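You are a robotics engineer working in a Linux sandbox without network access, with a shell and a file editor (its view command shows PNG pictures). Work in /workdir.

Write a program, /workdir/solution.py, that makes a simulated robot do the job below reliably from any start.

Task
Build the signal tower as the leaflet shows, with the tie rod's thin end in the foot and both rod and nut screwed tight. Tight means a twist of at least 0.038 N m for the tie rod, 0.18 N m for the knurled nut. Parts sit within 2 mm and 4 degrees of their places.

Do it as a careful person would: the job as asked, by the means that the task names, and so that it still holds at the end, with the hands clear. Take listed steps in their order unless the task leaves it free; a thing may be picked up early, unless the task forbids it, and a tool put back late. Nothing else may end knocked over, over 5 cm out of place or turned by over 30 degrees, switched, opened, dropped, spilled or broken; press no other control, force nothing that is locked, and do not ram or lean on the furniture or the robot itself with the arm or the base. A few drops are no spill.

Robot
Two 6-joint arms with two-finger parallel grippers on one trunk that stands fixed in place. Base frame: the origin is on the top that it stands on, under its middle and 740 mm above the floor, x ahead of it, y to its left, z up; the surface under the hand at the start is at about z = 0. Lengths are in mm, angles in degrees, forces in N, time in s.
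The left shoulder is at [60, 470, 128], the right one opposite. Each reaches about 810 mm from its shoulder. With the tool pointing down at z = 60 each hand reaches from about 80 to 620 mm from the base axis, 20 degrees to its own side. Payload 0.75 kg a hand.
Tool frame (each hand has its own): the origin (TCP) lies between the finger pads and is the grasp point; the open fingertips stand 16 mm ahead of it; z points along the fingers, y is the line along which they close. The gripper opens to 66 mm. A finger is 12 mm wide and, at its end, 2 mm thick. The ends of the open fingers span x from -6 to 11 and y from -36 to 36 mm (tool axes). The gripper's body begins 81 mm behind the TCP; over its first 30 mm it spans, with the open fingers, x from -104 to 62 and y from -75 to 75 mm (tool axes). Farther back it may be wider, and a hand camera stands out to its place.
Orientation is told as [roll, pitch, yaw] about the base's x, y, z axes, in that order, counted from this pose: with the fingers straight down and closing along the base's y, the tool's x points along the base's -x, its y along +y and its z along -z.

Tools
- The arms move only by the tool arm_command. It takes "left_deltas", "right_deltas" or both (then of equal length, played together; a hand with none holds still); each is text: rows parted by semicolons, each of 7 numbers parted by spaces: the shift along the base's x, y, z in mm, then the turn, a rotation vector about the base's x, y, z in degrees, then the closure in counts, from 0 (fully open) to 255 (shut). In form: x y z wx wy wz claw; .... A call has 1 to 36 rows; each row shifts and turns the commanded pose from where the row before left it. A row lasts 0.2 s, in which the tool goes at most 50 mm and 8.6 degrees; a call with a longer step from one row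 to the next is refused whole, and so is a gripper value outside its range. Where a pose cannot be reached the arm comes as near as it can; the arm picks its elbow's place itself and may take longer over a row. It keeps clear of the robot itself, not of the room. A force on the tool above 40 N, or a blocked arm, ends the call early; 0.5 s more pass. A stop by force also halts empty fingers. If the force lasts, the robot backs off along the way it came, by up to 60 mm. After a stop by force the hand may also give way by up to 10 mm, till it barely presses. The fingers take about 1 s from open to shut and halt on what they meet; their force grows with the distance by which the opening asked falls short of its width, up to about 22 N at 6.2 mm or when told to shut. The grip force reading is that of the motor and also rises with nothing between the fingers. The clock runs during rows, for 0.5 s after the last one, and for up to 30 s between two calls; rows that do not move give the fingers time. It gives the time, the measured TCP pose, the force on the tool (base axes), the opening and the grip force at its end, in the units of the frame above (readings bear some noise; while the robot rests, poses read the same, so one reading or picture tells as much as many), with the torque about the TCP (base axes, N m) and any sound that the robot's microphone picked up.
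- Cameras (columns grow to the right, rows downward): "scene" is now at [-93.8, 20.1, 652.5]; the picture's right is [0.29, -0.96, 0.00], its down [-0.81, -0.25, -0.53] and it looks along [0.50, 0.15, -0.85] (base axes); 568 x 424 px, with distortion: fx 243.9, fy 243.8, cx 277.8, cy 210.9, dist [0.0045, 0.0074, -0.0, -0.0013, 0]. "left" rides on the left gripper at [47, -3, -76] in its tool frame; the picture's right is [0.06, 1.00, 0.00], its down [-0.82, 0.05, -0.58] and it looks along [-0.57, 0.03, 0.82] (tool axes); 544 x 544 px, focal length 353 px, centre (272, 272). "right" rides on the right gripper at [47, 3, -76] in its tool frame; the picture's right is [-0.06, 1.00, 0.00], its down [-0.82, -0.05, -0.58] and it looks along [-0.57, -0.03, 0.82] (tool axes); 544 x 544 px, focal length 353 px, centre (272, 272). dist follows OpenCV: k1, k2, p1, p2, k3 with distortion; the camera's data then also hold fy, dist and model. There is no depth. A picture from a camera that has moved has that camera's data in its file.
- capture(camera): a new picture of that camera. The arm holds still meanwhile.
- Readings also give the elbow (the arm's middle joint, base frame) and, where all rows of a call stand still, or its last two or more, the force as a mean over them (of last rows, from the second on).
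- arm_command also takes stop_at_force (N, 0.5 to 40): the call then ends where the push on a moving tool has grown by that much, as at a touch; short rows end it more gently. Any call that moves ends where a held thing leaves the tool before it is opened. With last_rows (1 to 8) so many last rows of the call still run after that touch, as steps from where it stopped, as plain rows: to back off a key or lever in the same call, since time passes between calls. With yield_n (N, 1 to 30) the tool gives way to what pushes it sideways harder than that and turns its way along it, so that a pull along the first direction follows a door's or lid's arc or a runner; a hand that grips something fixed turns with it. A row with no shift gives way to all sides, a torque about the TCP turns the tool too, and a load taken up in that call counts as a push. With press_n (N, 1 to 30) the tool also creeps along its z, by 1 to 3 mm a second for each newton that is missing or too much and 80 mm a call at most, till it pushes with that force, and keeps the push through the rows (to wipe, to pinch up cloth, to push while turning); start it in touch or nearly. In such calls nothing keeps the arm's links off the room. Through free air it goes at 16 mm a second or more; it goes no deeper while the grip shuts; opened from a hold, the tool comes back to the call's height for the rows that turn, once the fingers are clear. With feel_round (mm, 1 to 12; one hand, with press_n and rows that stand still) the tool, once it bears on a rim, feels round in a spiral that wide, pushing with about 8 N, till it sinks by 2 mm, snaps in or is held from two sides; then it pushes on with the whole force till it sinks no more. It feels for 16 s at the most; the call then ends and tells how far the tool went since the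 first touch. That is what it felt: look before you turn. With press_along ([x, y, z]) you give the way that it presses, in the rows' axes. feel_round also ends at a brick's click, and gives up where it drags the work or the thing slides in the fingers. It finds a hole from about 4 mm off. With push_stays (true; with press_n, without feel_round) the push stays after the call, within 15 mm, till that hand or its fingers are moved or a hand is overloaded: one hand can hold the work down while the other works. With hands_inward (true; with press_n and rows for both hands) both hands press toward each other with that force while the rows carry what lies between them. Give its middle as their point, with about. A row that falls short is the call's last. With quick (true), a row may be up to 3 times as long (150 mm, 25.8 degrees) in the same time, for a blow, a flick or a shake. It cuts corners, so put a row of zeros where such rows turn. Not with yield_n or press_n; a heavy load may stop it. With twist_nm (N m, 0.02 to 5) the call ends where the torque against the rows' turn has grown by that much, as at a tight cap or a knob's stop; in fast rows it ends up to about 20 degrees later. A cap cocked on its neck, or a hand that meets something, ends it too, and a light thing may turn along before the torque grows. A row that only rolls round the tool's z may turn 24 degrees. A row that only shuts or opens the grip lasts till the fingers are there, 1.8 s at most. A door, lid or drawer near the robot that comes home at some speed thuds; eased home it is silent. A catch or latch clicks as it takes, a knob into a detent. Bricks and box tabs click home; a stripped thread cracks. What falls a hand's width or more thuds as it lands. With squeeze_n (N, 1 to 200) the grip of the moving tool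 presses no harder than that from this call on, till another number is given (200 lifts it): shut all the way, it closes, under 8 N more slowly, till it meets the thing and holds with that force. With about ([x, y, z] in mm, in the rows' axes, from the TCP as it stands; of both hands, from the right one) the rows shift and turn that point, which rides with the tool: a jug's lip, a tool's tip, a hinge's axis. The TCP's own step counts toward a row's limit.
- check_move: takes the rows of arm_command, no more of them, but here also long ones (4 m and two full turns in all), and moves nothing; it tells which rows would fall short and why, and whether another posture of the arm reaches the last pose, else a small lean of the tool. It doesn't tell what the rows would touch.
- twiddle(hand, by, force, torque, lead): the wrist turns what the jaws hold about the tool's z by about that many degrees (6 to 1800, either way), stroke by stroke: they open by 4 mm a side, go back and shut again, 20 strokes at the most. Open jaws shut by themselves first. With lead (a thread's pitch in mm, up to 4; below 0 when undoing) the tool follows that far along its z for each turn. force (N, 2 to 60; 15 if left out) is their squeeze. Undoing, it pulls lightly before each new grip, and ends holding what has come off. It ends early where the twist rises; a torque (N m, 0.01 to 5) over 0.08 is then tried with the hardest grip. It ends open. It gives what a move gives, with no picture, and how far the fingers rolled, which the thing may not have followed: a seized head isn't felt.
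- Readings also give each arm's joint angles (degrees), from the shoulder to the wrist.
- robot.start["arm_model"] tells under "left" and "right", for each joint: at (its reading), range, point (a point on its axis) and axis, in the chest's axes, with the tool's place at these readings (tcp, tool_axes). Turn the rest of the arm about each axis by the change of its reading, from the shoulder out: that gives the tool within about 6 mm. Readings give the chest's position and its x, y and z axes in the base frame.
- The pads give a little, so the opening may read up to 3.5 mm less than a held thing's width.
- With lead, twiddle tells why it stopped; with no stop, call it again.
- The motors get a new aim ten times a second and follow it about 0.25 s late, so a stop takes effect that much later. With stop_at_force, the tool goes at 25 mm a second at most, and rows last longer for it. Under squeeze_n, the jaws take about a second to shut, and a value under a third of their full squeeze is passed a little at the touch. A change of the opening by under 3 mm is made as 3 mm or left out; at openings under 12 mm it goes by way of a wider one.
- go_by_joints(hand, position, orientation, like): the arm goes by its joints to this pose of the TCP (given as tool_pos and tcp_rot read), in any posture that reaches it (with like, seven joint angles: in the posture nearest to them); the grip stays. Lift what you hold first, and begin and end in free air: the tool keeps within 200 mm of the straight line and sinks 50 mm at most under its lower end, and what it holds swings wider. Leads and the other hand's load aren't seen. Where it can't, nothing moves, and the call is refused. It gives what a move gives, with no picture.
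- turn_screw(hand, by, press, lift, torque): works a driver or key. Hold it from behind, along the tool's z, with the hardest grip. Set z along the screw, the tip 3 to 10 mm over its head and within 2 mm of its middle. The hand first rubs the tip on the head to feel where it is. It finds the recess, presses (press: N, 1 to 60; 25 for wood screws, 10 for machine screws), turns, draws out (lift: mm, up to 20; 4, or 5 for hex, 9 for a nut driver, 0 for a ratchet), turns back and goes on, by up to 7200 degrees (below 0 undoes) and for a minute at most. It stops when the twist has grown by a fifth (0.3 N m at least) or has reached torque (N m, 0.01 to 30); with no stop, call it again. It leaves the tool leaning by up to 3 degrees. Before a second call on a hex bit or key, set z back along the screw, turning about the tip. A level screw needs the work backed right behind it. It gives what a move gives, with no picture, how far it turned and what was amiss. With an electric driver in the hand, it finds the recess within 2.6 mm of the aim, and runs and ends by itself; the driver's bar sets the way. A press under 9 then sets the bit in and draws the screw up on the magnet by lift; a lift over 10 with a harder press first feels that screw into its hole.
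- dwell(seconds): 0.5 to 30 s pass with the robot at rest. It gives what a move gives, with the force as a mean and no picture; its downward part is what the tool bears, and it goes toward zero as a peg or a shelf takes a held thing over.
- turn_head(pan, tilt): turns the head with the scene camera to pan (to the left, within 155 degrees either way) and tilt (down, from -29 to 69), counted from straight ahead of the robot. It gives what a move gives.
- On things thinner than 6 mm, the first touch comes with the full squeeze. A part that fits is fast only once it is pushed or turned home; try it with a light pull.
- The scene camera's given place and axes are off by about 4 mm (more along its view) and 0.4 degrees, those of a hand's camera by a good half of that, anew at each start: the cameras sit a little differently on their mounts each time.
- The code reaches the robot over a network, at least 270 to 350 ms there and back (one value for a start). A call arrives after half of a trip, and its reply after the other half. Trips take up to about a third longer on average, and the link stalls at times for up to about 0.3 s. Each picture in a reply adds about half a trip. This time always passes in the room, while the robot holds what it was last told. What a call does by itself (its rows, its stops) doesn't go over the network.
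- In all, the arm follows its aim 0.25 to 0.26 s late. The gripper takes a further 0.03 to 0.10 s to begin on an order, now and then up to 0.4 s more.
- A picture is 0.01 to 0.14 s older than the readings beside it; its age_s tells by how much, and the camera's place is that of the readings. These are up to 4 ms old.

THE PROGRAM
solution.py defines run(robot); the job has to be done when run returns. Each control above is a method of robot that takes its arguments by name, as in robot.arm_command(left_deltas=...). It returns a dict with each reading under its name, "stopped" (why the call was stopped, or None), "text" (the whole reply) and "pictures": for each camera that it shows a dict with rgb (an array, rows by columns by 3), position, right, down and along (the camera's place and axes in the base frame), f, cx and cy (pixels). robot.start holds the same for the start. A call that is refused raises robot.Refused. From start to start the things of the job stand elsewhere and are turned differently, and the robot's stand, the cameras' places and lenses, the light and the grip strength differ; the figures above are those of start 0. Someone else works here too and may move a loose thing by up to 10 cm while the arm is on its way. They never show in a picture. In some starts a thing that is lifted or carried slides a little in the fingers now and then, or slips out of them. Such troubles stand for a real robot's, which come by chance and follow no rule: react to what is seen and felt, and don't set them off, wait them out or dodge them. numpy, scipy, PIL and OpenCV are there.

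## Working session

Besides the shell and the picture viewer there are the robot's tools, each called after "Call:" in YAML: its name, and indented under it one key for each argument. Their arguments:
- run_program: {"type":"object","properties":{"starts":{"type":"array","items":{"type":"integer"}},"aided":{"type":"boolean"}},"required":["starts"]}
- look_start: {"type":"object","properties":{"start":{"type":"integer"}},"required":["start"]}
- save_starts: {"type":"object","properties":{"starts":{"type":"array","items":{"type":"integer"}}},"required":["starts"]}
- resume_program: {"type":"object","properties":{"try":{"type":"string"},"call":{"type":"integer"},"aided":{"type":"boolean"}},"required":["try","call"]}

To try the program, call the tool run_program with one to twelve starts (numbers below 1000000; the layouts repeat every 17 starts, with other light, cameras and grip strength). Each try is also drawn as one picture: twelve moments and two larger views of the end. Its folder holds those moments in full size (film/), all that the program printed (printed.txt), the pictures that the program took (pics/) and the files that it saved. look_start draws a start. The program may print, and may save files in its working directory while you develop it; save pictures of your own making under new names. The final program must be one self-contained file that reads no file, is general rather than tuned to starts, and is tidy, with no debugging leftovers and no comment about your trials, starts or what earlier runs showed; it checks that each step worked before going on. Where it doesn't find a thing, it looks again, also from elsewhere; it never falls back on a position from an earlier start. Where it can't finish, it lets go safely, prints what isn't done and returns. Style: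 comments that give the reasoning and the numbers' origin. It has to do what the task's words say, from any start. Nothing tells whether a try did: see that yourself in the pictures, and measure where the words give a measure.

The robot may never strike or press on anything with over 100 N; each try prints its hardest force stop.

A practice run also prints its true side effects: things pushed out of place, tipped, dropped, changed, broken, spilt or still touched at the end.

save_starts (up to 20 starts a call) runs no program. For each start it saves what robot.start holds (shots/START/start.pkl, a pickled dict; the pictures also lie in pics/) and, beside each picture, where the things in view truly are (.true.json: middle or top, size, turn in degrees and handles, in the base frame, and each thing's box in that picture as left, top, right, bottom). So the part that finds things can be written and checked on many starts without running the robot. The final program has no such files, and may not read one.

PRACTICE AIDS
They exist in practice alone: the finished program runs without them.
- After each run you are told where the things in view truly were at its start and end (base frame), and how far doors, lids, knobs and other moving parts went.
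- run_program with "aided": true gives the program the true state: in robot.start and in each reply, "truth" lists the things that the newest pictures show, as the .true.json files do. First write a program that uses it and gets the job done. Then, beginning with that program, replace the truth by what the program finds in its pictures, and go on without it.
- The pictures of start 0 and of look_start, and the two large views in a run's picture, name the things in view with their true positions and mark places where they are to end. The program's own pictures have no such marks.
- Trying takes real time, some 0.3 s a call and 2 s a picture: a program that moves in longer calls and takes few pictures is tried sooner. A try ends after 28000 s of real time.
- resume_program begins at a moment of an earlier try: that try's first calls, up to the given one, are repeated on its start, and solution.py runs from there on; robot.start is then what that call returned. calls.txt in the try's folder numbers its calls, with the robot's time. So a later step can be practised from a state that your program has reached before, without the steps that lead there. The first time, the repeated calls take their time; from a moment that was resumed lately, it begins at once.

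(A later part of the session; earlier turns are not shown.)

```bash
cd /workdir; cat src/40_room.py src/50_robot.py
```

```text
# ---------------------------------------------------------------------------------- free space

def finger_corners(gap, side):
    """Corners of one finger's sections from tip to root, in the tool frame: (sections, 4, 3)."""
    #            z  x from  x to  thickness
    sections = [(18, -3, 8, 3), (8, -6, 11, 6), (-3, -8, 12, 9), (-16, -14, 17, 13), (-30, -21, 23, 18),
                (-45, -29, 29, 23), (-62, -30, 30, 30), (-78, -30, 30, 36)]
    return np.array([[(x, side * (gap / 2 + y), z) for x in (low, high) for y in (0, thick)]
                     for z, low, high, thick in sections], float)


def hand_balls(gap):
    """Balls (x, y, z, radius) that cover the hand, in the tool frame."""
    fingers = np.vstack([finger_corners(gap, side).reshape(-1, 3) for side in (-1, 1)])
    rail = [(x, y, -93, 13) for x in (-12, 12) for y in np.linspace(-64, 64, 7)]
    camera = [(50, y, z, 8) for y in (-6, 6) for z in (-80, -90)] + [(34, 0, -92, 12)]
    bracket = [(x, y, z, 12) for y in (-11, 11) for x, z in ((-88, -106), (-93, -118), (-65, -104), (-40, -102))]
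    motor = [(0, 0, z, 36) for z in (-125, -160, -200)]
    return np.vstack([np.c_[fingers, np.zeros(len(fingers))], rail, camera, bracket, motor])


def shape_balls(shape, pose):
    """Balls that cover a shape's outside."""
    if shape is ROD:
        points, radius = np.linspace(4, ROD.height - 4, 20)[:, None] * Z, ROD.radius
    else:
        a, radius = np.arange(10) * np.pi / 5, 2.0
        ring = np.c_[np.cos(a), np.sin(a), 0 * a] * (shape.radius - radius)
        points = np.r_[ring + Z * radius, ring + Z * (shape.height - radius)]
    return np.c_[apply(pose, points), np.full(len(points), radius)]


def arm_balls(arm, q, gap, load=None):
    """Centres and radii of the balls that cover an arm and its load at joint angles q."""
    elbow, _, tool = arm.links(q)
    balls = hand_balls(gap) if load is None else np.r_[hand_balls(gap), load]
    forearm = apply(elbow, np.linspace(0, 250, 6)[:, None] * Z)
    upper = origin(arm.nominal_base) + (origin(elbow) - origin(arm.nominal_base))[..., None, :] * np.array([[0.5], [0.75]])
    return np.concatenate([apply(tool, balls[:, :3]), forearm, upper], -2), np.r_[balls[:, 3], [42] * 8]


def behind(points, eyes, pose, radius, height):
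    """For each eye, which of the points an upright cylinder hides, or comes within 20 mm of hiding."""
    ray, foot = eyes[:, None] - points, origin(pose) - points
    share = (ray[..., :2] * foot[:, :2]).sum(-1) / ((ray[..., :2] ** 2).sum(-1) + 1e-9)
    share = np.clip(share, 0, np.clip((foot[:, 2] + height) / ray[..., 2], 0, 1))
    return norm((ray * share[..., None] - foot)[..., :2]) < radius + 20


TOWER = ("base", "stack", "mast")               # the cylinders that stand for the tower in a Room


class Room:
    """What the arms must keep off: upright and lying cylinders by name, the table and the leaflet."""

    def __init__(self):
        self.board = None
        # The head's post rises from a foot at the base's origin.
        self.things = {"post foot": (np.eye(4), 62, 0, 70), "post": (along(np.zeros(3), [-0.1, 0, 1]), 32, 0, 700)}

    def put(self, name, shape, pose):
        self.things[name] = (pose, shape.radius, 0, shape.height)

    def distance(self, points, ignore=()):
        d = np.full(points.shape[:-1], np.inf)
        if "floor" not in ignore:
            d = points[..., 2] - floor(self.board, points)
        # The leaflet stands at least 15 mm behind the board; it is 420 mm wide and 265 mm high and
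        # leans back by 25 degrees or more. It may stand off the middle, so room beside it counts less.
        x, y, z = np.moveaxis(apply(inv(self.board), points), -1, 0)
        front = (BOARD_HALF[0] + 15 - x) * np.cos(np.radians(25)) + z * np.sin(np.radians(25))
        d = np.minimum(d, np.maximum(front, np.maximum((np.abs(y) - 215) * 0.5, z - 270)))
        for name, (pose, radius, low, high) in self.things.items():
            if name not in ignore:
                p = apply(inv(pose), points)
                out, off = np.hypot(p[..., 0], p[..., 1]) - radius, np.maximum(low - p[..., 2], p[..., 2] - high)
                d = np.minimum(d, np.hypot(np.maximum(out, 0), np.maximum(off, 0)) + np.minimum(np.maximum(out, off), 0))
        return d


def comfort(q):
    """Degrees to the nearest joint limit or singular posture; < 0 out of reach.

    The singular ones are the stretched elbow, the straight wrist and the wrist over the shoulder.
    """
    wrist_out = origin(chain(q * [0, 1, 1, 0, 0, 0])[1])[..., 0]
    singular = np.minimum(np.minimum(q[..., 2] - 14, q[..., 4] - 10), (wrist_out - 70) / 4)
    return np.nan_to_num(np.minimum(np.minimum(q - JOINT_MIN, JOINT_MAX - q).min(-1), singular), nan=-99)


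JOINT_SWEEP = np.array([1, 1, 1, 0.5, 0.5, 0.3])        # the wrist's joints sweep less room than the others


def joint_line(a, b, step=2.0):
    return np.linspace(a, b, int(np.abs((b - a) * JOINT_SWEEP).max() / step) + 2)


def find_route(start, goal, clearance, rng):
    """The corners of a short way from start to goal whose straight legs stay clear, or None.

    It tries up to two corners, drawn at random round the two ends.
    """
    ends = np.array([start, goal])
    room_at_ends, least_comfort = clearance(ends), min(2, comfort(ends).min() - 1)

    def free(a, b):
        """Whether the leg keeps 22 mm off everything, or less near an end that is itself closer."""
        qs = joint_line(a, b)
        need = np.minimum(22, (room_at_ends - 1.5 + norm((qs[:, None] - ends) * JOINT_SWEEP)).min(1))
        return (comfort(qs) > least_comfort).all() and (clearance(qs) >= need).all()

    def cost(route):
        legs = norm(np.diff(route, axis=0) * JOINT_SWEEP)
        return legs.sum() + 10 * (legs > 0).sum()           # a halt takes as long as some 10 degrees

    if free(start, goal):
        return [goal]
    for spread in (15, 25, 35):
        draws = ends[:, None] + rng.normal(size=(2, 80, 6)) * rng.uniform(3, spread, (2, 80, 1)) * [1, 1, 1, 1, 1, 0]
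        outs, ins = ([end] + [q for q in near if free(end, q)] for end, near in zip(ends, draws))
        for route in sorted(([start, a, b, goal] for a in outs for b in ins), key=cost)[:400]:
            if free(route[1], route[2]):
                return [b for a, b in zip(route, route[1:]) if (a != b).any()]
    return None


# ---------------------------------------------------------------------------------- moving and looking

# Points whose hull hides what a finger hides in its own camera's picture; y counts from its pad.
FINGER_OUTLINE = np.array([(9, 0, 18), (-3, 0, 18), (-12, -1, -60), (-13, -1, -74), (26, -1, -40), (26, 45, -55), (-13, 45, -74)])


def tool_pose(point, heading, lean):
    """The tool at a point, leaning from straight down: its camera on top for lean > 0, below for
    lean < 0. The hand's back lies toward the heading for lean > 0. Arguments may be arrays."""
    return shift(point) @ turn(2, heading) @ turn(1, lean) @ POINTING_DOWN


def claw_for(gap):
    return int(round(255 * (1 - gap / 66)))


class Workplace:
    """The robot with what it knows about itself and about the room."""

    def __init__(self, robot):
        self.robot = robot
        self.rng = np.random.default_rng(0)
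        self.arms = [Arm("left"), Arm("right")]
        self.room = Room()
        self.landmark = None                # the foot, as long as nothing has touched it
        self.hint = None                    # where to look first for a part that is missing
        self.casts = {camera: colour_cast(picture) for camera, picture in robot.start["pictures"].items()}
        self.read(robot.start)
        self.open_views = {arm: self.hand_view(arm, robot.start["pictures"][arm.name]) for arm in self.arms}

    def read(self, reply):
        self.reply = reply
        for arm in self.arms:
            T = shift(np.array(reply[arm.name + "_tool_pos"], float))
            T[:3, :3] = Rotation.from_euler("xyz", reply[arm.name + "_tcp_rot"], degrees=True).as_matrix()
            arm.q = arm.read_joints(T @ POINTING_DOWN)
            arm.gap = reply[arm.name + "_finger_gap"]
        return reply

    def other(self, arm):
        return self.arms[arm is self.arms[0]]

    # ---- free space

    def clearance(self, arm, qs, gap=None, ignore=(), above=-np.inf):
        """The least distance of the arm from anything else, for each posture: with its load, or empty at a gap.

        With above, all up to that height counts as taken: a part may lie where it was not seen.
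        """
        load = shape_balls(*arm.load) if arm.load and gap is None else None
        centres, radii = arm_balls(arm, qs, gap or arm.gap, load)
        least = (np.minimum(self.room.distance(centres, ignore), centres[..., 2] - above) - radii).min(-1)
        if "arm" not in ignore:
            other = self.other(arm)
            theirs, their_radii = arm_balls(other, other.q, other.gap, other.load and shape_balls(*other.load))
            for k in np.flatnonzero(cdist(centres[:, -9], theirs).min(1) < 450):
                least[k] = min(least[k], (cdist(centres[k], theirs) - radii[:, None] - their_radii).min())
        # The arm's own base is a block about 110 mm in radius, up to a little over the shoulder.
        own = centres[..., :-8, :] - origin(arm.nominal_base)
        return np.minimum(least, (np.maximum(norm(own[..., :2]) - 110, own[..., 2] - 40) - radii[:-8]).min(-1))

    def rate(self, arm, paths, gap, ignore=()):
        """The worth of each path of tool poses (paths, steps, 4, 4) for an open hand; -inf where it cannot be gone."""
        qs = arm.joints(paths)
        ease, worth = comfort(qs).min(1), np.full(len(paths), -np.inf)
        fit = (ease > 3) & (np.abs(np.diff(qs, axis=1)).max((1, 2)) < 60)
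        if fit.any():
            qs = qs[fit]
            room = self.clearance(arm, qs, gap, ("arm", "floor", *ignore)).min(1)
            centres, radii = arm_balls(arm, qs, gap)
            height = (centres[..., 2] - radii - floor(self.room.board, centres)).min((1, 2))
            way = norm((qs[:, 0] - arm.q) * JOINT_SWEEP)
            value = np.minimum(ease[fit], 25) + 2 * np.minimum(room, 18) + 3 * np.minimum(height, 4) - way / 12
            worth[fit] = np.where((room > 2.5) & (height > 0), value, -np.inf)
        return worth

    # ---- motion

    def command_joints(self, arm, q):
        """Set the commanded pose outright, so that it is known again; q must be near and in free air."""
        T = arm.resting(q)
        rpy = Rotation.from_matrix((T @ inv(POINTING_DOWN))[:3, :3]).as_euler("xyz", degrees=True)
        like = np.insert(q * [-arm.side, 1, 1, -arm.side, 1, -arm.side], 2, 0)     # the left arm counts three joints backward
        self.read(self.robot.go_by_joints(hand=arm.name, position=origin(T).tolist(), orientation=rpy.tolist(), like=like.tolist()))
        arm.command, arm.command_known = T, True

    def send(self, arm, poses, claw=None, **options):
        """Command nominal poses, a row each, and then the claw; returns why the robot stopped early, or None."""
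        step = untwist(inv(arm.command) @ poses[0])
        lead_in = between(arm.command, poses[0], int(max(norm(step[:3]) / 45, norm(step[3:]) / 8)) + 1)[1:-1]
        steps = [(T, arm.claw) for T in [*lead_in, *poses]] + ([] if claw is None else [(poses[-1], claw)])
        for first in range(0, len(steps), 36):
            rows = []
            for T, arm.claw in steps[first:first + 36]:
                row = np.r_[origin(T) - origin(arm.command), untwist(T @ inv(arm.command))[3:]]
                rows.append(" ".join(f"{v:.4f}" for v in row) + f" {arm.claw}")
                arm.command = T
            reply = self.read(self.robot.arm_command(**{arm.name + "_deltas": ";".join(rows)}, **options))
            if reply["stopped"]:
                # A stop leaves the command somewhere in the dead band round the pose reached.
                arm.command, arm.command_known = arm.resting(arm.q), False
            if arm.load and arm.gap < 1.4 * arm.load.shape.radius:
                arm.load, self.hint = None, origin(arm.tool())
                raise Slipped("the part slipped out of the fingers")
            if reply["stopped"]:
                return reply["stopped"]
        return None

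    def follow(self, arm, qs, pace=40.0, **options):
        """Move through a dense line of postures at up to pace mm a row, easing in and out.

        Each joint is commanded ahead by its sag and by its dead band in the way it is going.
        """
        tools = chain(qs)[2]
        steps = untwist(inv(tools[:-1]) @ tools[1:])
        # Rows may turn by 8.6 degrees; a margin is left for the lead that is added below.
        cost = np.maximum(norm(steps[:, :3]) / pace, np.maximum(norm(steps[:, 3:]), np.abs(np.diff(qs, axis=0)).max(1)) / 7)
        travelled = np.r_[0, np.cumsum(cost + 1e-6)]
        speeds = np.ones(int(travelled[-1] - 0.8) + 3 if travelled[-1] > 0.8 else 2)
        speeds[[0, -1]] = 0.4
        marks = np.r_[0, np.cumsum(speeds)] / speeds.sum() * travelled[-1]
        qs = np.stack([np.interp(marks, travelled, column) for column in qs.T], 1)
        sag, band = sag_and_friction(qs)
        # A joint at rest keeps its lead; one that rests with more than the usual lead needs that much.
        lead, aims = arm.read_joints(arm.command) - arm.q + sag[0], []
        for k in range(1, len(qs)):
            way = np.sign(qs[k] - qs[k - 1]) * (np.abs(qs[k] - qs[k - 1]) > 0.005)
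            needed = np.clip(way * lead, band[k], band[k] + 0.6) if np.abs(qs[k] - qs[0]).max() < 8 else band[k]
            lead = np.where(way == 0, lead, way * needed)
            aims.append(qs[k] - sag[k] + lead)
        return self.send(arm, arm.nominal_base @ chain(np.array(aims))[2], **options)

    def travel(self, arm, q):
        """Go to a posture through free air.

        Over a long way the robot's command drifts from the sum of the rows, so it is set anew at the end.
        """
        if np.isnan(q).any():
            raise Failed(f"the {arm.name} arm does not reach")
        if not arm.command_known:
            self.command_joints(arm, arm.q)
        route = find_route(arm.q, q, lambda qs: self.clearance(arm, qs, above=45), self.rng)
        if route is None:
            raise Failed(f"no free way for the {arm.name} arm")
        for corner in route:
            stop = self.follow(arm, joint_line(arm.q, corner, 1.0))
            if stop:
                raise Failed(f"the {arm.name} arm was stopped on its way: {stop}")
        self.command_joints(arm, q)

    def straight(self, arm, T, pace=20.0, **options):
        """Move the tool straight to T; returns why it stopped early, or None."""
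        qs = arm.joints(between(arm.tool(), T, 30))
        if np.isnan(qs).any():
            raise Failed(f"the {arm.name} arm does not reach")
        return self.follow(arm, qs, pace, **options)

    def settle(self, arm, point, target, tolerance, height_tolerance=1.5, tries=8):
        """Bring a point of the tool frame to the target, by the three big joints alone.

        The wrist's joints stick and then jump by half a degree, so they are left at rest; so is
        any big joint that need not move.
        """
        def place(q):
            return apply(arm.tool(np.r_[q, arm.q[3:]]), point[None])[0]

        for _ in range(tries):
            now, J = jacobian(place, arm.q[:3])
            error = target - now
            trace("   settle", error)  # dev
            if norm(error[:2]) < tolerance and abs(error[2]) < height_tolerance:
                return
            scale = 1 / np.array([tolerance, tolerance, height_tolerance])
            options = []
            for used in ([0], [1], [2], [0, 1], [0, 2], [1, 2], [0, 1, 2]):
                step = np.zeros(6)
                step[used] = np.linalg.lstsq(J[:, used] * scale[:, None], error * scale, rcond=None)[0]
                # A joint that moves comes to rest some 0.08 degrees off.
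                cost = (((error - J @ step[:3]) * scale) ** 2).sum() + ((0.08 * J[:, used] * scale[:, None]) ** 2).sum()
                options.append((cost, step))
            self.follow(arm, np.array([arm.q, arm.q + min(options, key=lambda o: o[0])[1]]), 10)

    def grip(self, arm, gap):
        """Open the fingers to a gap, or shut them with gap 0; returns the opening reached."""
        if claw_for(gap) != arm.claw:
            self.send(arm, [arm.resting(arm.q)], claw_for(gap))
        return arm.gap

    def park(self, arm):
        """Fold the arm up at its own side, out of the cameras' and the other arm's way."""
        q = np.array([-5 * arm.side, -25, 115, 0, 70, np.clip(arm.q[5], -120, 120)])
        if np.abs(q - arm.q).max() > 5:
            self.travel(arm, q)

    # ---- pictures

    def hand_view(self, arm, picture):
        """A hand camera's view, placed by the arm's model, with the fingers left out."""
        view = View(picture, self.casts[arm.name])
        view.q = arm.q
        view.pose = arm.camera(view.q, arm.errors)
        for side in (-1, 1):
            view.hide(apply(arm.tool(view.q), (FINGER_OUTLINE + Y * arm.gap / 2) * [1, side, 1]))
        view.free = cv2.erode(view.free, np.ones((7, 7), np.uint8))
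        return view

    def look(self, arm):
        """A picture of the hand's camera; where it shows the board, it also refines the arm's model."""
        self.read(self.robot.dwell(seconds=0.5))            # the joints creep on for a moment after a move
        view = self.hand_view(arm, self.robot.capture(camera=arm.name)["pictures"][arm.name])
        other = self.other(arm)
        centres, radii = arm_balls(other, other.q, other.gap)
        for group in (slice(0, -8), slice(-9, -2)):          # its hand, its forearm
            view.hide((centres[group, None] + (radii[group, None, None] + 8) * np.r_[np.eye(3), -np.eye(3)]).reshape(-1, 3))
        background = view.copy()
        for name, (pose, radius, low, high) in self.room.things.items():
            if self.landmark is None or name not in TOWER:
                background.hide(cylinder_hull(pose, radius + 2, low, high))
        if arm.load:
            background.hide(arm.load.shape.hull(arm.tool() @ arm.load.pose, 3))
        sighting = register(background, arm.expect_camera(view.q)[1], self.room.board, self.landmark, self.rng)
        view.registered = sighting is not None
        if view.registered:
            arm.learn(view.q, *sighting)
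            view.pose = arm.camera(view.q, arm.errors)
        return view

    def viewpoints(self, arm, targets, near, far, slant):
        """Free postures whose camera looks at one of the targets from within slant degrees of straight above."""
        count, draw = len(targets), self.rng.uniform
        cameras = (shift(targets) @ turn(2, draw(0, 360, count)) @ turn(1, 180 - slant * draw(0, 1, count) ** 0.5)
                   @ turn(2, draw(0, 360, count)) @ shift(-Z * draw(near, far, (count, 1))))
        qs = arm.joints(cameras @ inv(arm.seat()))
        qs = qs[comfort(qs) > 6]
        return qs[self.clearance(arm, qs, above=45) > 30]

    def watch(self, points, weights, near=240, far=340, slant=30):
        """Take the hand-camera picture that shows the most of the weighted points for the least travel."""
        options = []
        for arm in self.arms:
            if not arm.load:
                qs = self.viewpoints(arm, self.rng.choice(points, 500, p=weights / weights.sum()), near, far, slant)
                shown = self.open_views[arm].shows(points, arm.camera(qs, arm.errors))
                for pose, radius, _, high in (self.room.things[name] for name in ("post", *TOWER) if name in self.room.things):
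                    shown &= ~behind(points, origin(arm.camera(qs, arm.errors)), pose, radius, high)
                worth = shown @ weights / weights.sum() * (1 - norm((qs - arm.q) * JOINT_SWEEP) / 600)
                options += [(w, arm, q) for w, q in zip(worth, qs)]
        if not options:
            raise Failed("no hand is free to look")
        _, arm, q = max(options, key=lambda option: option[0])
        self.park(self.other(arm))
        self.grip(arm, 66)
        self.travel(arm, q)
        return self.look(arm)
```

```bash
cd /workdir; cat src/70_job.py
```

```text
# ---------------------------------------------------------------------------------- the job

HEADINGS = np.arange(0, 360, 5.0)
# Grasps as (height on the part, lean from its axis, how far the TCP stays back), the best first.
# The hand comes from the side so that the rod can rise through the part past the camera, and
# takes the low parts with its fingertips to keep them off the board.
GRASPS = {ROD: [(102, 62, 7), (102, 75, 10), (102, 90, 14.5)],
          TIER: [(22, 47, 0), (22, 42, 0), (22, 52, 0), (24, 32, 2), (24, 20, 4), (22, 62, 0)],
          COVER: [(12, 40, 10), (12, 30, 10), (12, 18, 10), (11, 55, 10)],
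          NUT: [(12.5, 40, 10), (12.5, 30, 10), (12.5, 18, 10), (11, 55, 8)]}
GRASPS[BUZZER] = GRASPS[TIER]
HOVER = 60.0                                    # from this high the camera measures a part before the grasp
# For each thread: the TCP's height above the foot's underside, the twist (N m) that the task calls tight,
# and how far it is turned quickly. On the thin rod the fingers slip harmlessly once it is home; the nut
# begins to bear a sixth of a turn before its six are up, and would drag the tower round if overdone.
Screw = collections.namedtuple("Screw", "height tight quick")
SCREWS = {"rod": Screw(HOLE + 165, 0.038, 360 * THREAD + 240), "nut": Screw(SEATS["nut"] + 22.5, 0.18, 360 * THREAD - 60)}
TORQUE_NOISE = 0.03                             # N m, the scatter of the wrist's readings


def opening(shape):
    """A gap that leaves 8 mm or more on either side of a part."""
    return min(66, 2 * shape.radius + (22 if shape is ROD else 17))


def fits(shape, gap):
    """Whether shut fingers with this gap hold such a part; their pads give by up to 3.5 mm."""
    return -4.5 < gap - 2 * shape.radius < 2


def grasp_path(grasps):
    """The way down to each grasp, square to the line along which the fingers close."""
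    y = grasps[:, :3, 1]
    return shift(unit(Z - y * y[:, 2:])[:, None] * np.array([[HOVER], [HOVER / 2], [0]])) @ grasps[:, None]


def squared(pose):
    """A held part's pose in the tool frame, spun about its own axis until its y lies along the tool's."""
    return pose @ turn(2, np.degrees(np.arctan2(-pose[1, 0], pose[1, 1])))


def fitting_way(name):
    """Where a part's underside goes on its way onto the tower, with x toward the hand's back; the
    last point is for the empty hand. A part is first held beyond the rod, so that the camera sees both."""
    shape = SHAPES[name]
    top, end = (HOLE + 30, HOLE - 3) if shape is ROD else (ROD_TOP + 10, SEATS[name] + 5 * (shape is NUT))
    return np.array([(-(shape.radius + 18) * (shape is not ROD), 0, top), *np.linspace(Z * top, Z * end, 6), (55, 0, end + 3)])


def holding_at(arm, tower, heading, point):
    """The tool's pose with the held part's underside at a point of its way onto the tower."""
    return tower @ turn(2, heading) @ shift(point) @ inv(arm.load.pose)


class Job(Survey):

    # ---- taking a part

    def plan_grasp(self, name, part, to_fit):
        """The best arm and grasp path for a part, or None; to_fit asks for a grasp in which it can go on the tower."""
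        shape, plans = part.shape, []
        any_grasps = [(shape.height / 2, lean, 12) for lean in range(-165, 181, 15)]
        if shape is ROD:                                    # by the very fingertips, wherever they find room
            any_grasps = [(height, 90, 14.5) for height in (102, 80, 124, 58, 146)]
        for rank, (height, lean, back) in enumerate(GRASPS[shape] if to_fit else any_grasps):
            grasps = tool_pose(Z * height, HEADINGS, lean) @ shift(-Z * back)
            paths = grasp_path(part.pose @ grasps)
            # A part that is to be put down again is best taken with the hand leaning by 45 degrees.
            handicap = 8 * rank if to_fit or shape is ROD else np.abs(angle(axis_of(paths[:, 0]), -Z) - 45) / 1.5
            for arm in self.arms:
                worth = self.rate(arm, paths, opening(shape), (name,)) - handicap
                plans.append((worth.max(), arm, paths[worth.argmax()], inv(grasps[0])))
        for worth, arm, path, held in sorted(plans, key=lambda plan: -plan[0]):
            if worth > -np.inf and (not to_fit or self.plan_fitting(arm, name, held) is not None):
                return arm, path
        return None

    def fetch(self, name):
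        """Take a part in a grasp in which it can go on the tower; returns the arm."""
        confirmed = False
        for _ in range(10):
            self.search(name)
            # A part that lies awkwardly, or a rod out of its rests, is first put down better.
            part = self.parts[name]
            plan = (name != "rod" or in_slot(self.room.board, part.pose)) and self.plan_grasp(name, part, True)
            to_fit, plan = bool(plan), plan or self.plan_grasp(name, part, False)
            if plan is None:                                # its pose may have been misjudged
                self.forget(name)
                continue
            arm, path = plan
            off = untwist(inv(arm.tool()) @ path[0])
            if confirmed and norm(off[:3]) < 25 and norm(off[3:]) < 20:
                self.take(arm, name, path)
                if to_fit:
                    return arm
                self.put_down(arm, name)
                confirmed = False
            else:
                self.park(self.other(arm))
                self.grip(arm, opening(SHAPES[name]))
                self.travel(arm, arm.joints(path[0]))
                confirmed = self.confirm(name, self.look(arm))
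        raise Failed(f"the {name} could not be taken")

    def take(self, arm, name, path):
        """Go down a grasp path, shut the fingers on the part and lift it."""
        shape, pose = self.parts[name]
        try:
            self.straight(arm, path[1])
            if self.straight(arm, path[2], 8, stop_at_force=20):
                raise Failed(f"the hand met something on its way down to the {name}")
            self.settle(arm, np.zeros(3), origin(path[2]), 1.5, 1.0)
            gap = self.grip(arm, 0)
            trace("take", name, origin(path[2]) - origin(arm.tool()), gap, arm.q)  # dev
            if not fits(shape, gap):
                raise Failed(f"the fingers shut to {gap:.0f} mm at the {name}")
        except Failed:
            self.grip(arm, opening(shape))
            self.straight(arm, path[0])
            raise
        finally:
            self.forget(name)
            self.rod_is_sure, self.attempts = False, 0
        # The pads have centred the part and set it square to them.
        held = inv(arm.tool()) @ pose
        arm.load = Part(shape, squared(along(origin(held) * [1, 0, 1], axis_of(held) * [1, 0, 1])))
        self.straight(arm, shift(Z * (HOVER + 10)) @ arm.tool())

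    def resting_places(self, arm, shape):
        """Sets of poses for putting a part down: the rod in its rests, any other upright, or else on its side."""
        if shape is ROD:
            lying = self.room.board @ shift(SLOT) @ turn(0, np.array([-90, 90])) @ shift(-Z * ROD.height / 2)
            yield lying @ turn(2, HEADINGS[::3])[:, None]
            return
        spots = GRID[::10, ::10].reshape(-1, 3)
        spots = spots[off_board(self.room.board, spots) < -45]
        # About 370 mm from its shoulder an arm can come from all sides.
        worth = np.minimum(self.room.distance(spots, ("floor",)), 110) - np.abs(norm(spots - origin(arm.nominal_base)) - 370) / 4
        for lean, spot in itertools.product((0, -90, 90), spots[np.argsort(-worth)[:12:2]]):
            middle = np.r_[spot[:2], BOARD_TOP + (shape.radius if lean else shape.height / 2)]
            yield shift(middle) @ turn(2, HEADINGS[::3]) @ turn(1, lean) @ shift(-Z * shape.height / 2)

    def put_down(self, arm, name=None):
        """Put the held part where there is room; a named one so that it can then be taken to fit it."""
        shape, held = arm.load.shape, self.see_load(arm, self.look(arm))
        for poses in self.resting_places(arm, shape):
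            poses = poses.reshape(-1, 4, 4)
            paths = grasp_path(poses @ inv(held))
            worth = self.rate(arm, paths, opening(shape))
            for k in np.argsort(-worth)[:4]:
                if worth[k] > -np.inf and (name is None or self.plan_grasp(name, Part(shape, poses[k]), True)):
                    self.travel(arm, arm.joints(paths[k, 0]))
                    self.straight(arm, shift(Z * 8) @ paths[k, 2])
                    self.straight(arm, shift(-Z) @ paths[k, 2], 3)
                    arm.load = None
                    self.grip(arm, opening(shape))
                    self.straight(arm, paths[k, 0])
                    if name:
                        self.note(name, poses[k])
                    return
        raise Failed("there is no place to put the part down")

    def see_load(self, arm, view):
        """Measure how the held part sits in the fingers, where it may have slid; returns its pose in the tool frame."""
        shape, held = arm.load
        tool, whole = arm.tool(view.q), view.copy()
        whole.free[:] = 1                                   # the part is in front of the fingers
        pose, score = fit_shape(shape, tool @ held, [whole], [2, 1, 2, 3])
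        if score < 0.6:
            # It can only slide between the pads and swing about the line through them.
            swung = tool @ turn(1, np.arange(-30, 31, 5.0)) @ held
            pose, score = best_of([(pose, score)] + locate(shape, swung, whole, 12, [2, 1, 2, 3]))
        trace("held", round(score, 2), untwist(inv(held) @ inv(tool) @ pose))  # dev
        if score > 0.35:
            arm.load = Part(shape, squared(inv(tool) @ pose))
        return arm.load.pose

    # ---- fitting it

    def plan_fitting(self, arm, name, held):
        """The best heading from which the arm can fit a part held like this, or None."""
        paths = self.tower @ turn(2, HEADINGS)[:, None] @ shift(fitting_way(name)) @ inv(held)
        worth = self.rate(arm, paths, opening(SHAPES[name]), (name,))
        return HEADINGS[worth.argmax()] if worth.max() > -np.inf else None

    def face_tower(self, arm, height, heading=None):
        """Bring a hand's camera to see the tower at a height, if need be square to a heading."""
        point = origin(self.tower) + Z * height
        qs = self.viewpoints(arm, np.tile(point, (3000, 1)), 160, 220, 58)
        if not len(qs):
            raise Failed(f"the {arm.name} camera cannot get to see the tower")
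        rays = unit(origin(arm.camera(qs, arm.errors)) - point)
        aslant = norm(rays[:, :2]) if heading is None else np.abs(rays @ turn(2, heading)[:3, 1])
        self.grip(arm, 66)
        self.travel(arm, qs[np.argmax(aslant - norm((qs - arm.q) * JOINT_SWEEP) / 1000)])

    def see_rod_tip(self, arm):
        """Measure the held rod with both cameras, each against the foot; returns the way from its tip to the hole."""
        views = [self.look(self.other(arm)), self.look(arm)]
        tool, held = arm.tool(views[1].q), arm.load.pose
        for view in views:
            around = view.copy()
            around.hide(ROD.hull(tool @ held, 1))
            # The fingers hide too much of the foot from the holding hand's camera to search for it there.
            foot = self.see_tower(around) if view is views[0] else fit_shape(FOOT, self.tower, [around], [2, 2, 0.5, 0.02])[0]
            view.pose = shift(apply(self.tower, Z[None] * HOLE)[0] - apply(foot, Z[None] * HOLE)[0]) @ view.pose
        keep(self, views, "tip")  # dev
        pose, score = fit_shape(ROD, tool @ held, views, [2, 2, 2, 2], (8, 5, 3, 2))
        if score < 0.7:                                     # it has slid and swung between the pads
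            guesses = tool @ turn(1, np.arange(-30, 31, 2.0)) @ held @ shift(X * np.array([[-6], [0], [6]]))[:, None]
            pose, score = best_of(fit_shape(ROD, guess, views, [2, 2, 2, 2], (8, 5, 3, 2)) for guess in guesses.reshape(-1, 4, 4))
        # A slide along its length shows only at the tip, so it has to be tried out.
        slid = best_of(fit_shape(ROD, pose @ shift(Z * up), views, [1, 1, 2, 0.5], (3, 2, 2)) for up in np.arange(-18, 10, 3.0))
        trace("  rod", round(score, 2), round(slid[1], 2), untwist(inv(tool @ held) @ pose), (origin(slid[0]) - origin(pose))[2].round(1), "tip", origin(pose) - origin(self.tower) - Z * HOLE)  # dev
        if slid[1] > score + 0.03:
            pose, score = slid
        if score < 0.45:
            raise Failed("the rod could not be made out in the fingers")
        arm.load = Part(ROD, squared(inv(tool) @ pose))
        return origin(self.tower) + Z * HOLE - origin(pose)

    def insert_rod(self, arm, heading):
        """Stand the rod's thin end in the foot's hole."""
        self.face_tower(self.other(arm), HOLE + 15, heading)
        self.see_rod_tip(arm)
        self.straight(arm, holding_at(arm, self.tower, heading, Z * (HOLE + 10)), 8)
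        for _ in range(3):
            self.settle(arm, origin(arm.load.pose), origin(self.tower) + Z * (HOLE + 4), 0.5)
            way = self.see_rod_tip(arm)
            if norm(way[:2]) < 1:
                break
        # The tip sinks 2.6 mm before its thread meets the foot's; the rest is the soft arm's push.
        self.straight(arm, shift(Z * (way[2] - 7)) @ arm.tool(), 3)
        way = self.see_rod_tip(arm)
        if norm(way[:2]) > 1.3 or abs(way[2] - 2.6) > 1.4:
            raise Failed("the rod's tip did not find the hole")

    def thread(self, arm, name, heading):
        """Lower a part over the rod onto the one below, or the nut onto the rod's thread."""
        shape, view = SHAPES[name], self.look(arm)
        keep(self, [view], name + "_over")  # dev
        view.hide(shape.hull(arm.tool(view.q) @ self.see_load(arm, view), 1))
        tower = self.see_tower(view)
        # The bore forgives little over 1 mm, and the tower's base does not place the rod's top that well.
        top = find_rod_top(view, tower @ shift(Z * ROD_TOP))
        trace("rod top", top - apply(tower, Z[None] * ROD_TOP)[0])  # dev
        tower = along(origin(tower), top - origin(tower))

        def lower_to(height, pace, **options):
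            """Returns by how much the part stays above that height."""
            self.straight(arm, holding_at(arm, tower, heading, Z * height), pace, **options)
            lag = origin(inv(tower) @ arm.tool() @ arm.load.pose) - Z * height
            trace("lower", round(height), lag, self.reply[arm.name + "_wrist_force"], self.reply["stopped"])  # dev
            return lag[2]

        lower_to(ROD_TOP + 10, 15)
        lower_to(ROD_TOP + 3, 5)
        # A part that is off catches on the rod: the nut at once, the others 3 mm down, at the end of their funnel.
        # Aim it just above that, then work it down past it; the nut meets the rod's thread 6.6 mm down.
        catch = 0 if shape is NUT else -3
        self.settle(arm, origin(arm.load.pose), top + Z * (catch + 3), 0.6)
        self.settle(arm, origin(arm.load.pose), top + Z * (catch - 3), 1.2, tries=4)
        entered = lower_to(ROD_TOP + catch - 7, 3) < 4.5
        if entered and shape is not NUT:
            entered = lower_to(SEATS[name] + 8, 10, stop_at_force=20) < 6 and lower_to(SEATS[name] - 3, 4) < 7
        if not entered:
            raise Failed(f"the {name} did not go down the rod")

    def check_seat(self, arm, name):
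        """Make sure that the part just let go is on the tower, if need be from elsewhere."""
        for attempt in range(3):
            if attempt:
                self.face_tower(arm, SEATS[name])
            view = self.look(arm)
            keep(self, [view], name + "_after")  # dev
            with contextlib.suppress(Failed):
                self.see_tower(view)
                if self.is_seated(name, view):
                    return
        self.built.remove(name)
        raise Failed(f"the {name} is not on its seat")

    def mount(self, name):
        """Take a part, unless a hand holds it already, and put it on the tower."""
        arm = next((arm for arm in self.arms if arm.load), None) or self.fetch(name)
        heading, way = self.plan_fitting(arm, name, arm.load.pose), fitting_way(name)
        self.attempts += 1
        if heading is None or self.attempts > 4:
            self.put_down(arm, name)
            raise Failed(f"the {name} has to be taken anew")
        if name != "rod":
            self.park(self.other(arm))
        self.travel(arm, arm.joints(holding_at(arm, self.tower, heading, way[0])))
        try:
            if name == "rod":
                self.insert_rod(arm, heading)
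            else:
                self.thread(arm, name, heading)
        except Slipped:
            print(f"The {name} slipped over its place; it may have come down there.")
        except Failed:
            # Lift it clear, straight up, so that the next attempt starts in free air.
            sunk = origin(self.tower)[2] + way[0, 2] - origin(arm.tool() @ arm.load.pose)[2]
            self.straight(arm, shift(Z * sunk) @ arm.tool(), 10)
            raise
        arm.load = None
        self.add(name)
        self.grip(arm, opening(SHAPES[name]))
        self.straight(arm, shift(turn(2, heading)[:3, 0] * 55 + Z * 3) @ arm.tool())
        if name != "rod":                                   # the fingers check the rod when they screw it in
            self.check_seat(arm, name)

    # ---- screwing

    def roll(self, arm, angles, gap=None, **options):
        """Turn the wrist's last joint through the angles, all other joints at rest; then set the gap."""
        poses = arm.command @ turn(2, np.array(angles, float) - arm.read_joints(arm.command)[5])
        return self.send(arm, poses, None if gap is None else claw_for(gap), **options)

    def roll_back(self, arm, name, start):
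        """Let go of the rod or the nut and roll the wrist back to an angle."""
        self.roll(arm, [arm.q[5]], 2 * SHAPES[name].radius + 11)
        self.roll(arm, np.linspace(arm.q[5], start, int(abs(arm.q[5] - start) / 22) + 2)[1:])

    def take_hold(self, arm, name, point):
        """Shut the fingers on the rod or the nut, with the TCP at the point."""
        if not self.turned[name] or norm(origin(arm.tool()) - point) > 2.5:
            self.settle(arm, np.zeros(3), point, 0.7)
            # Turning shakes the joints loose, so no lead may be left in their command.
            self.command_joints(arm, arm.q)
        self.roll(arm, [arm.q[5]], 0)

    def turn_on(self, arm, name, point, angles, **options):
        """Turn what the fingers hold; returns why the robot stopped early, or None."""
        if not fits(SHAPES[name], arm.gap) or norm(origin(arm.tool()) - point) > 6:
            raise Failed(f"the fingers have lost their hold of the {name}")
        before = arm.q[5]
        stop = self.roll(arm, angles, **options)
        self.turned[name] += arm.q[5] - before
        return stop

    def wrist_torque(self, arm):
        """The torque against a clockwise turn."""
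        return -np.dot(self.reply[arm.name + "_moment"], axis_of(chain(arm.q)[2]))

    def run_down(self, arm, name, point):
        """Turn by quick strokes of 300 degrees, for as long as they can do no harm."""
        while self.turned[name] + 300 <= SCREWS[name].quick:
            self.roll_back(arm, name, -150)
            self.take_hold(arm, name, point)
            stop = self.turn_on(arm, name, point, np.cumsum([-150, 6, 6, 12] + [23] * 12), twist_nm=0.12)
            trace("stroke", name, round(self.turned[name]), arm.gap, origin(arm.tool()) - point, stop and stop[:30])  # dev
            if stop:
                return

    def feel_stroke(self, arm, name, point):
        """Turn by steps of 5 degrees until the twist is safely over what counts as tight, the fingers slip or
        the wrist is at its end; returns the twist. A stop on torque will not do: the wrist swings back after it."""
        self.roll_back(arm, name, -160)
        friction, felt, peak = [], [], 0
        for aim in range(-155, -80, 5):                     # the wrist's own friction, felt with open fingers
            self.roll(arm, [aim])
            friction.append(self.wrist_torque(arm))
        self.take_hold(arm, name, point)
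        for aim in range(-80, 165, 5):
            self.turn_on(arm, name, point, [aim])
            felt.append(self.wrist_torque(arm) - np.mean(friction[1:]))
            for count in (4, 8, 16, 32):                    # the margin is four standard errors
                if len(felt) > count and np.mean(felt[-count:]) > SCREWS[name].tight + 4 * TORQUE_NOISE / count ** 0.5:
                    trace("tighten", name, round(np.mean(friction[1:]), 3), np.round(np.array(felt) * 1000).astype(int))  # dev
                    return np.mean(felt[-count:])
            # When the pads slip over the nut's knurl, the twist falls off sharply.
            peak = max(peak, sum(felt[-4:]) / 4)
            if peak > 4 * TORQUE_NOISE and np.mean(felt[-2:]) < peak - 2.5 * TORQUE_NOISE:
                trace("tighten drop", name, round(np.mean(friction[1:]), 3), np.round(np.array(felt) * 1000).astype(int))  # dev
                return peak
        trace("tighten slip", name, round(np.mean(friction[1:]), 3), np.round(np.array(felt) * 1000).astype(int))  # dev
        return np.mean(felt[-32:])

    def tighten(self, arm, name, point):
        """Turn on by feel until it is tight, or as tight as the fingers can make it; returns the twist."""
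        tight, before = SCREWS[name].tight, 0
        for _ in range(10):
            now = self.feel_stroke(arm, name, point)
            # A twist that has risen but goes no higher in a second stroke is all that the fingers can give.
            if now > tight + 0.02 or min(now, before) > tight / 2:
                return max(now, before)
            before = now
        raise Failed(f"the {name} did not get tight")

    def screw(self, name):
        """Turn the rod or the nut from straight above until it is tight."""
        arm = min(self.arms, key=lambda arm: norm(origin(arm.nominal_base) - origin(self.tower)))
        shoulder = origin(arm.nominal_base) - origin(self.tower)
        heading = np.degrees(np.arctan2(shoulder[1], shoulder[0])) + 180

        def above(tower, up=0.0, out=0.0):
            return tower @ tool_pose(Z * (SCREWS[name].height + up), heading, 0) @ shift(X * out)

        # So high up the arm is almost stretched; it comes in sideways from its shoulder's side.
        self.park(self.other(arm))
        self.grip(arm, 40)
        self.travel(arm, arm.joints(above(self.tower, 12, 50)))
        view = self.look(arm)
        keep(self, [view], name + "_screw")  # dev
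        tower, turned_before = self.see_tower(view), self.turned[name]
        try:
            self.straight(arm, above(tower, 8), 10)
            self.straight(arm, above(tower), 5)
            self.command_joints(arm, arm.q)
            self.run_down(arm, name, origin(above(tower)))
            self.twists[name] = self.tighten(arm, name, origin(above(tower)))
        except Failed:
            # If the very first grip on a tower just measured finds nothing, the part is not there.
            if self.turned[name] == turned_before and arm.gap < SHAPES[name].radius:
                self.built.remove(name)
            raise
        finally:
            self.roll(arm, [arm.q[5]], 40)
            self.roll(arm, np.linspace(arm.q[5], arm.joints(above(tower))[5], 10))
            self.straight(arm, above(tower, 8), 5)
            self.straight(arm, above(tower, 12, 55))

    # ---- the whole

    def fit(self, name):
        """One step of the leaflet, from wherever an earlier attempt has left it."""
        if self.tower_is_lost:
            self.find_tower()
        if name not in self.built:
            self.mount(name)
        if name in SCREWS:
            self.screw(name)
        self.done.append(name)
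        mark(self, name)  # dev

    def persist(self, step, *arguments):
        """Do a step, trying again from the state that a failure leaves, for some 20 minutes at the most."""
        deadline = self.reply["time_s"] + 1200
        for attempts_left in reversed(range(16)):
            try:
                return step(*arguments)
            except (Failed, self.robot.Refused) as why:
                if not attempts_left or self.reply["time_s"] > deadline:
                    raise
                print(f"Trying again: {why}.")
                trace(traceback.format_exc(-3))  # dev
                for arm in self.arms:
                    arm.command_known = False
                if not any(arm.load for arm in self.arms):  # a missed or dropped part may have moved others
                    self.forget_all()

    def build(self):
        for name in SHAPES:
            if name not in self.done:
                self.persist(self.fit, name)

    def withdraw(self):
        """Put down what is still held and fold both arms away."""
        for arm in sorted(self.arms, key=lambda arm: arm.load is not None):
            try:
                if arm.load:
                    self.persist(self.put_down, arm)
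                self.persist(self.park, arm)
            except (Failed, self.robot.Refused) as why:
                print(f"The {arm.name} arm stays where it is: {why}.")


def run(robot):
    job = Job(robot)
    try:
        job.persist(job.prepare)
        job.build()
    except (Failed, robot.Refused) as why:
        print(f"Giving up: {why}.")
    job.withdraw()
    left = [name for name in SHAPES if name not in job.done]
    print("Not fitted: " + ", ".join(left) + "." if left else "The tower is built.")
    for name, twist_felt in job.twists.items():
        short = "" if twist_felt >= SCREWS[name].tight else ", short of tight: the fingers slip on it"
        print(f"The {name} took a twist of {twist_felt:.3f} N m{short}.")
```

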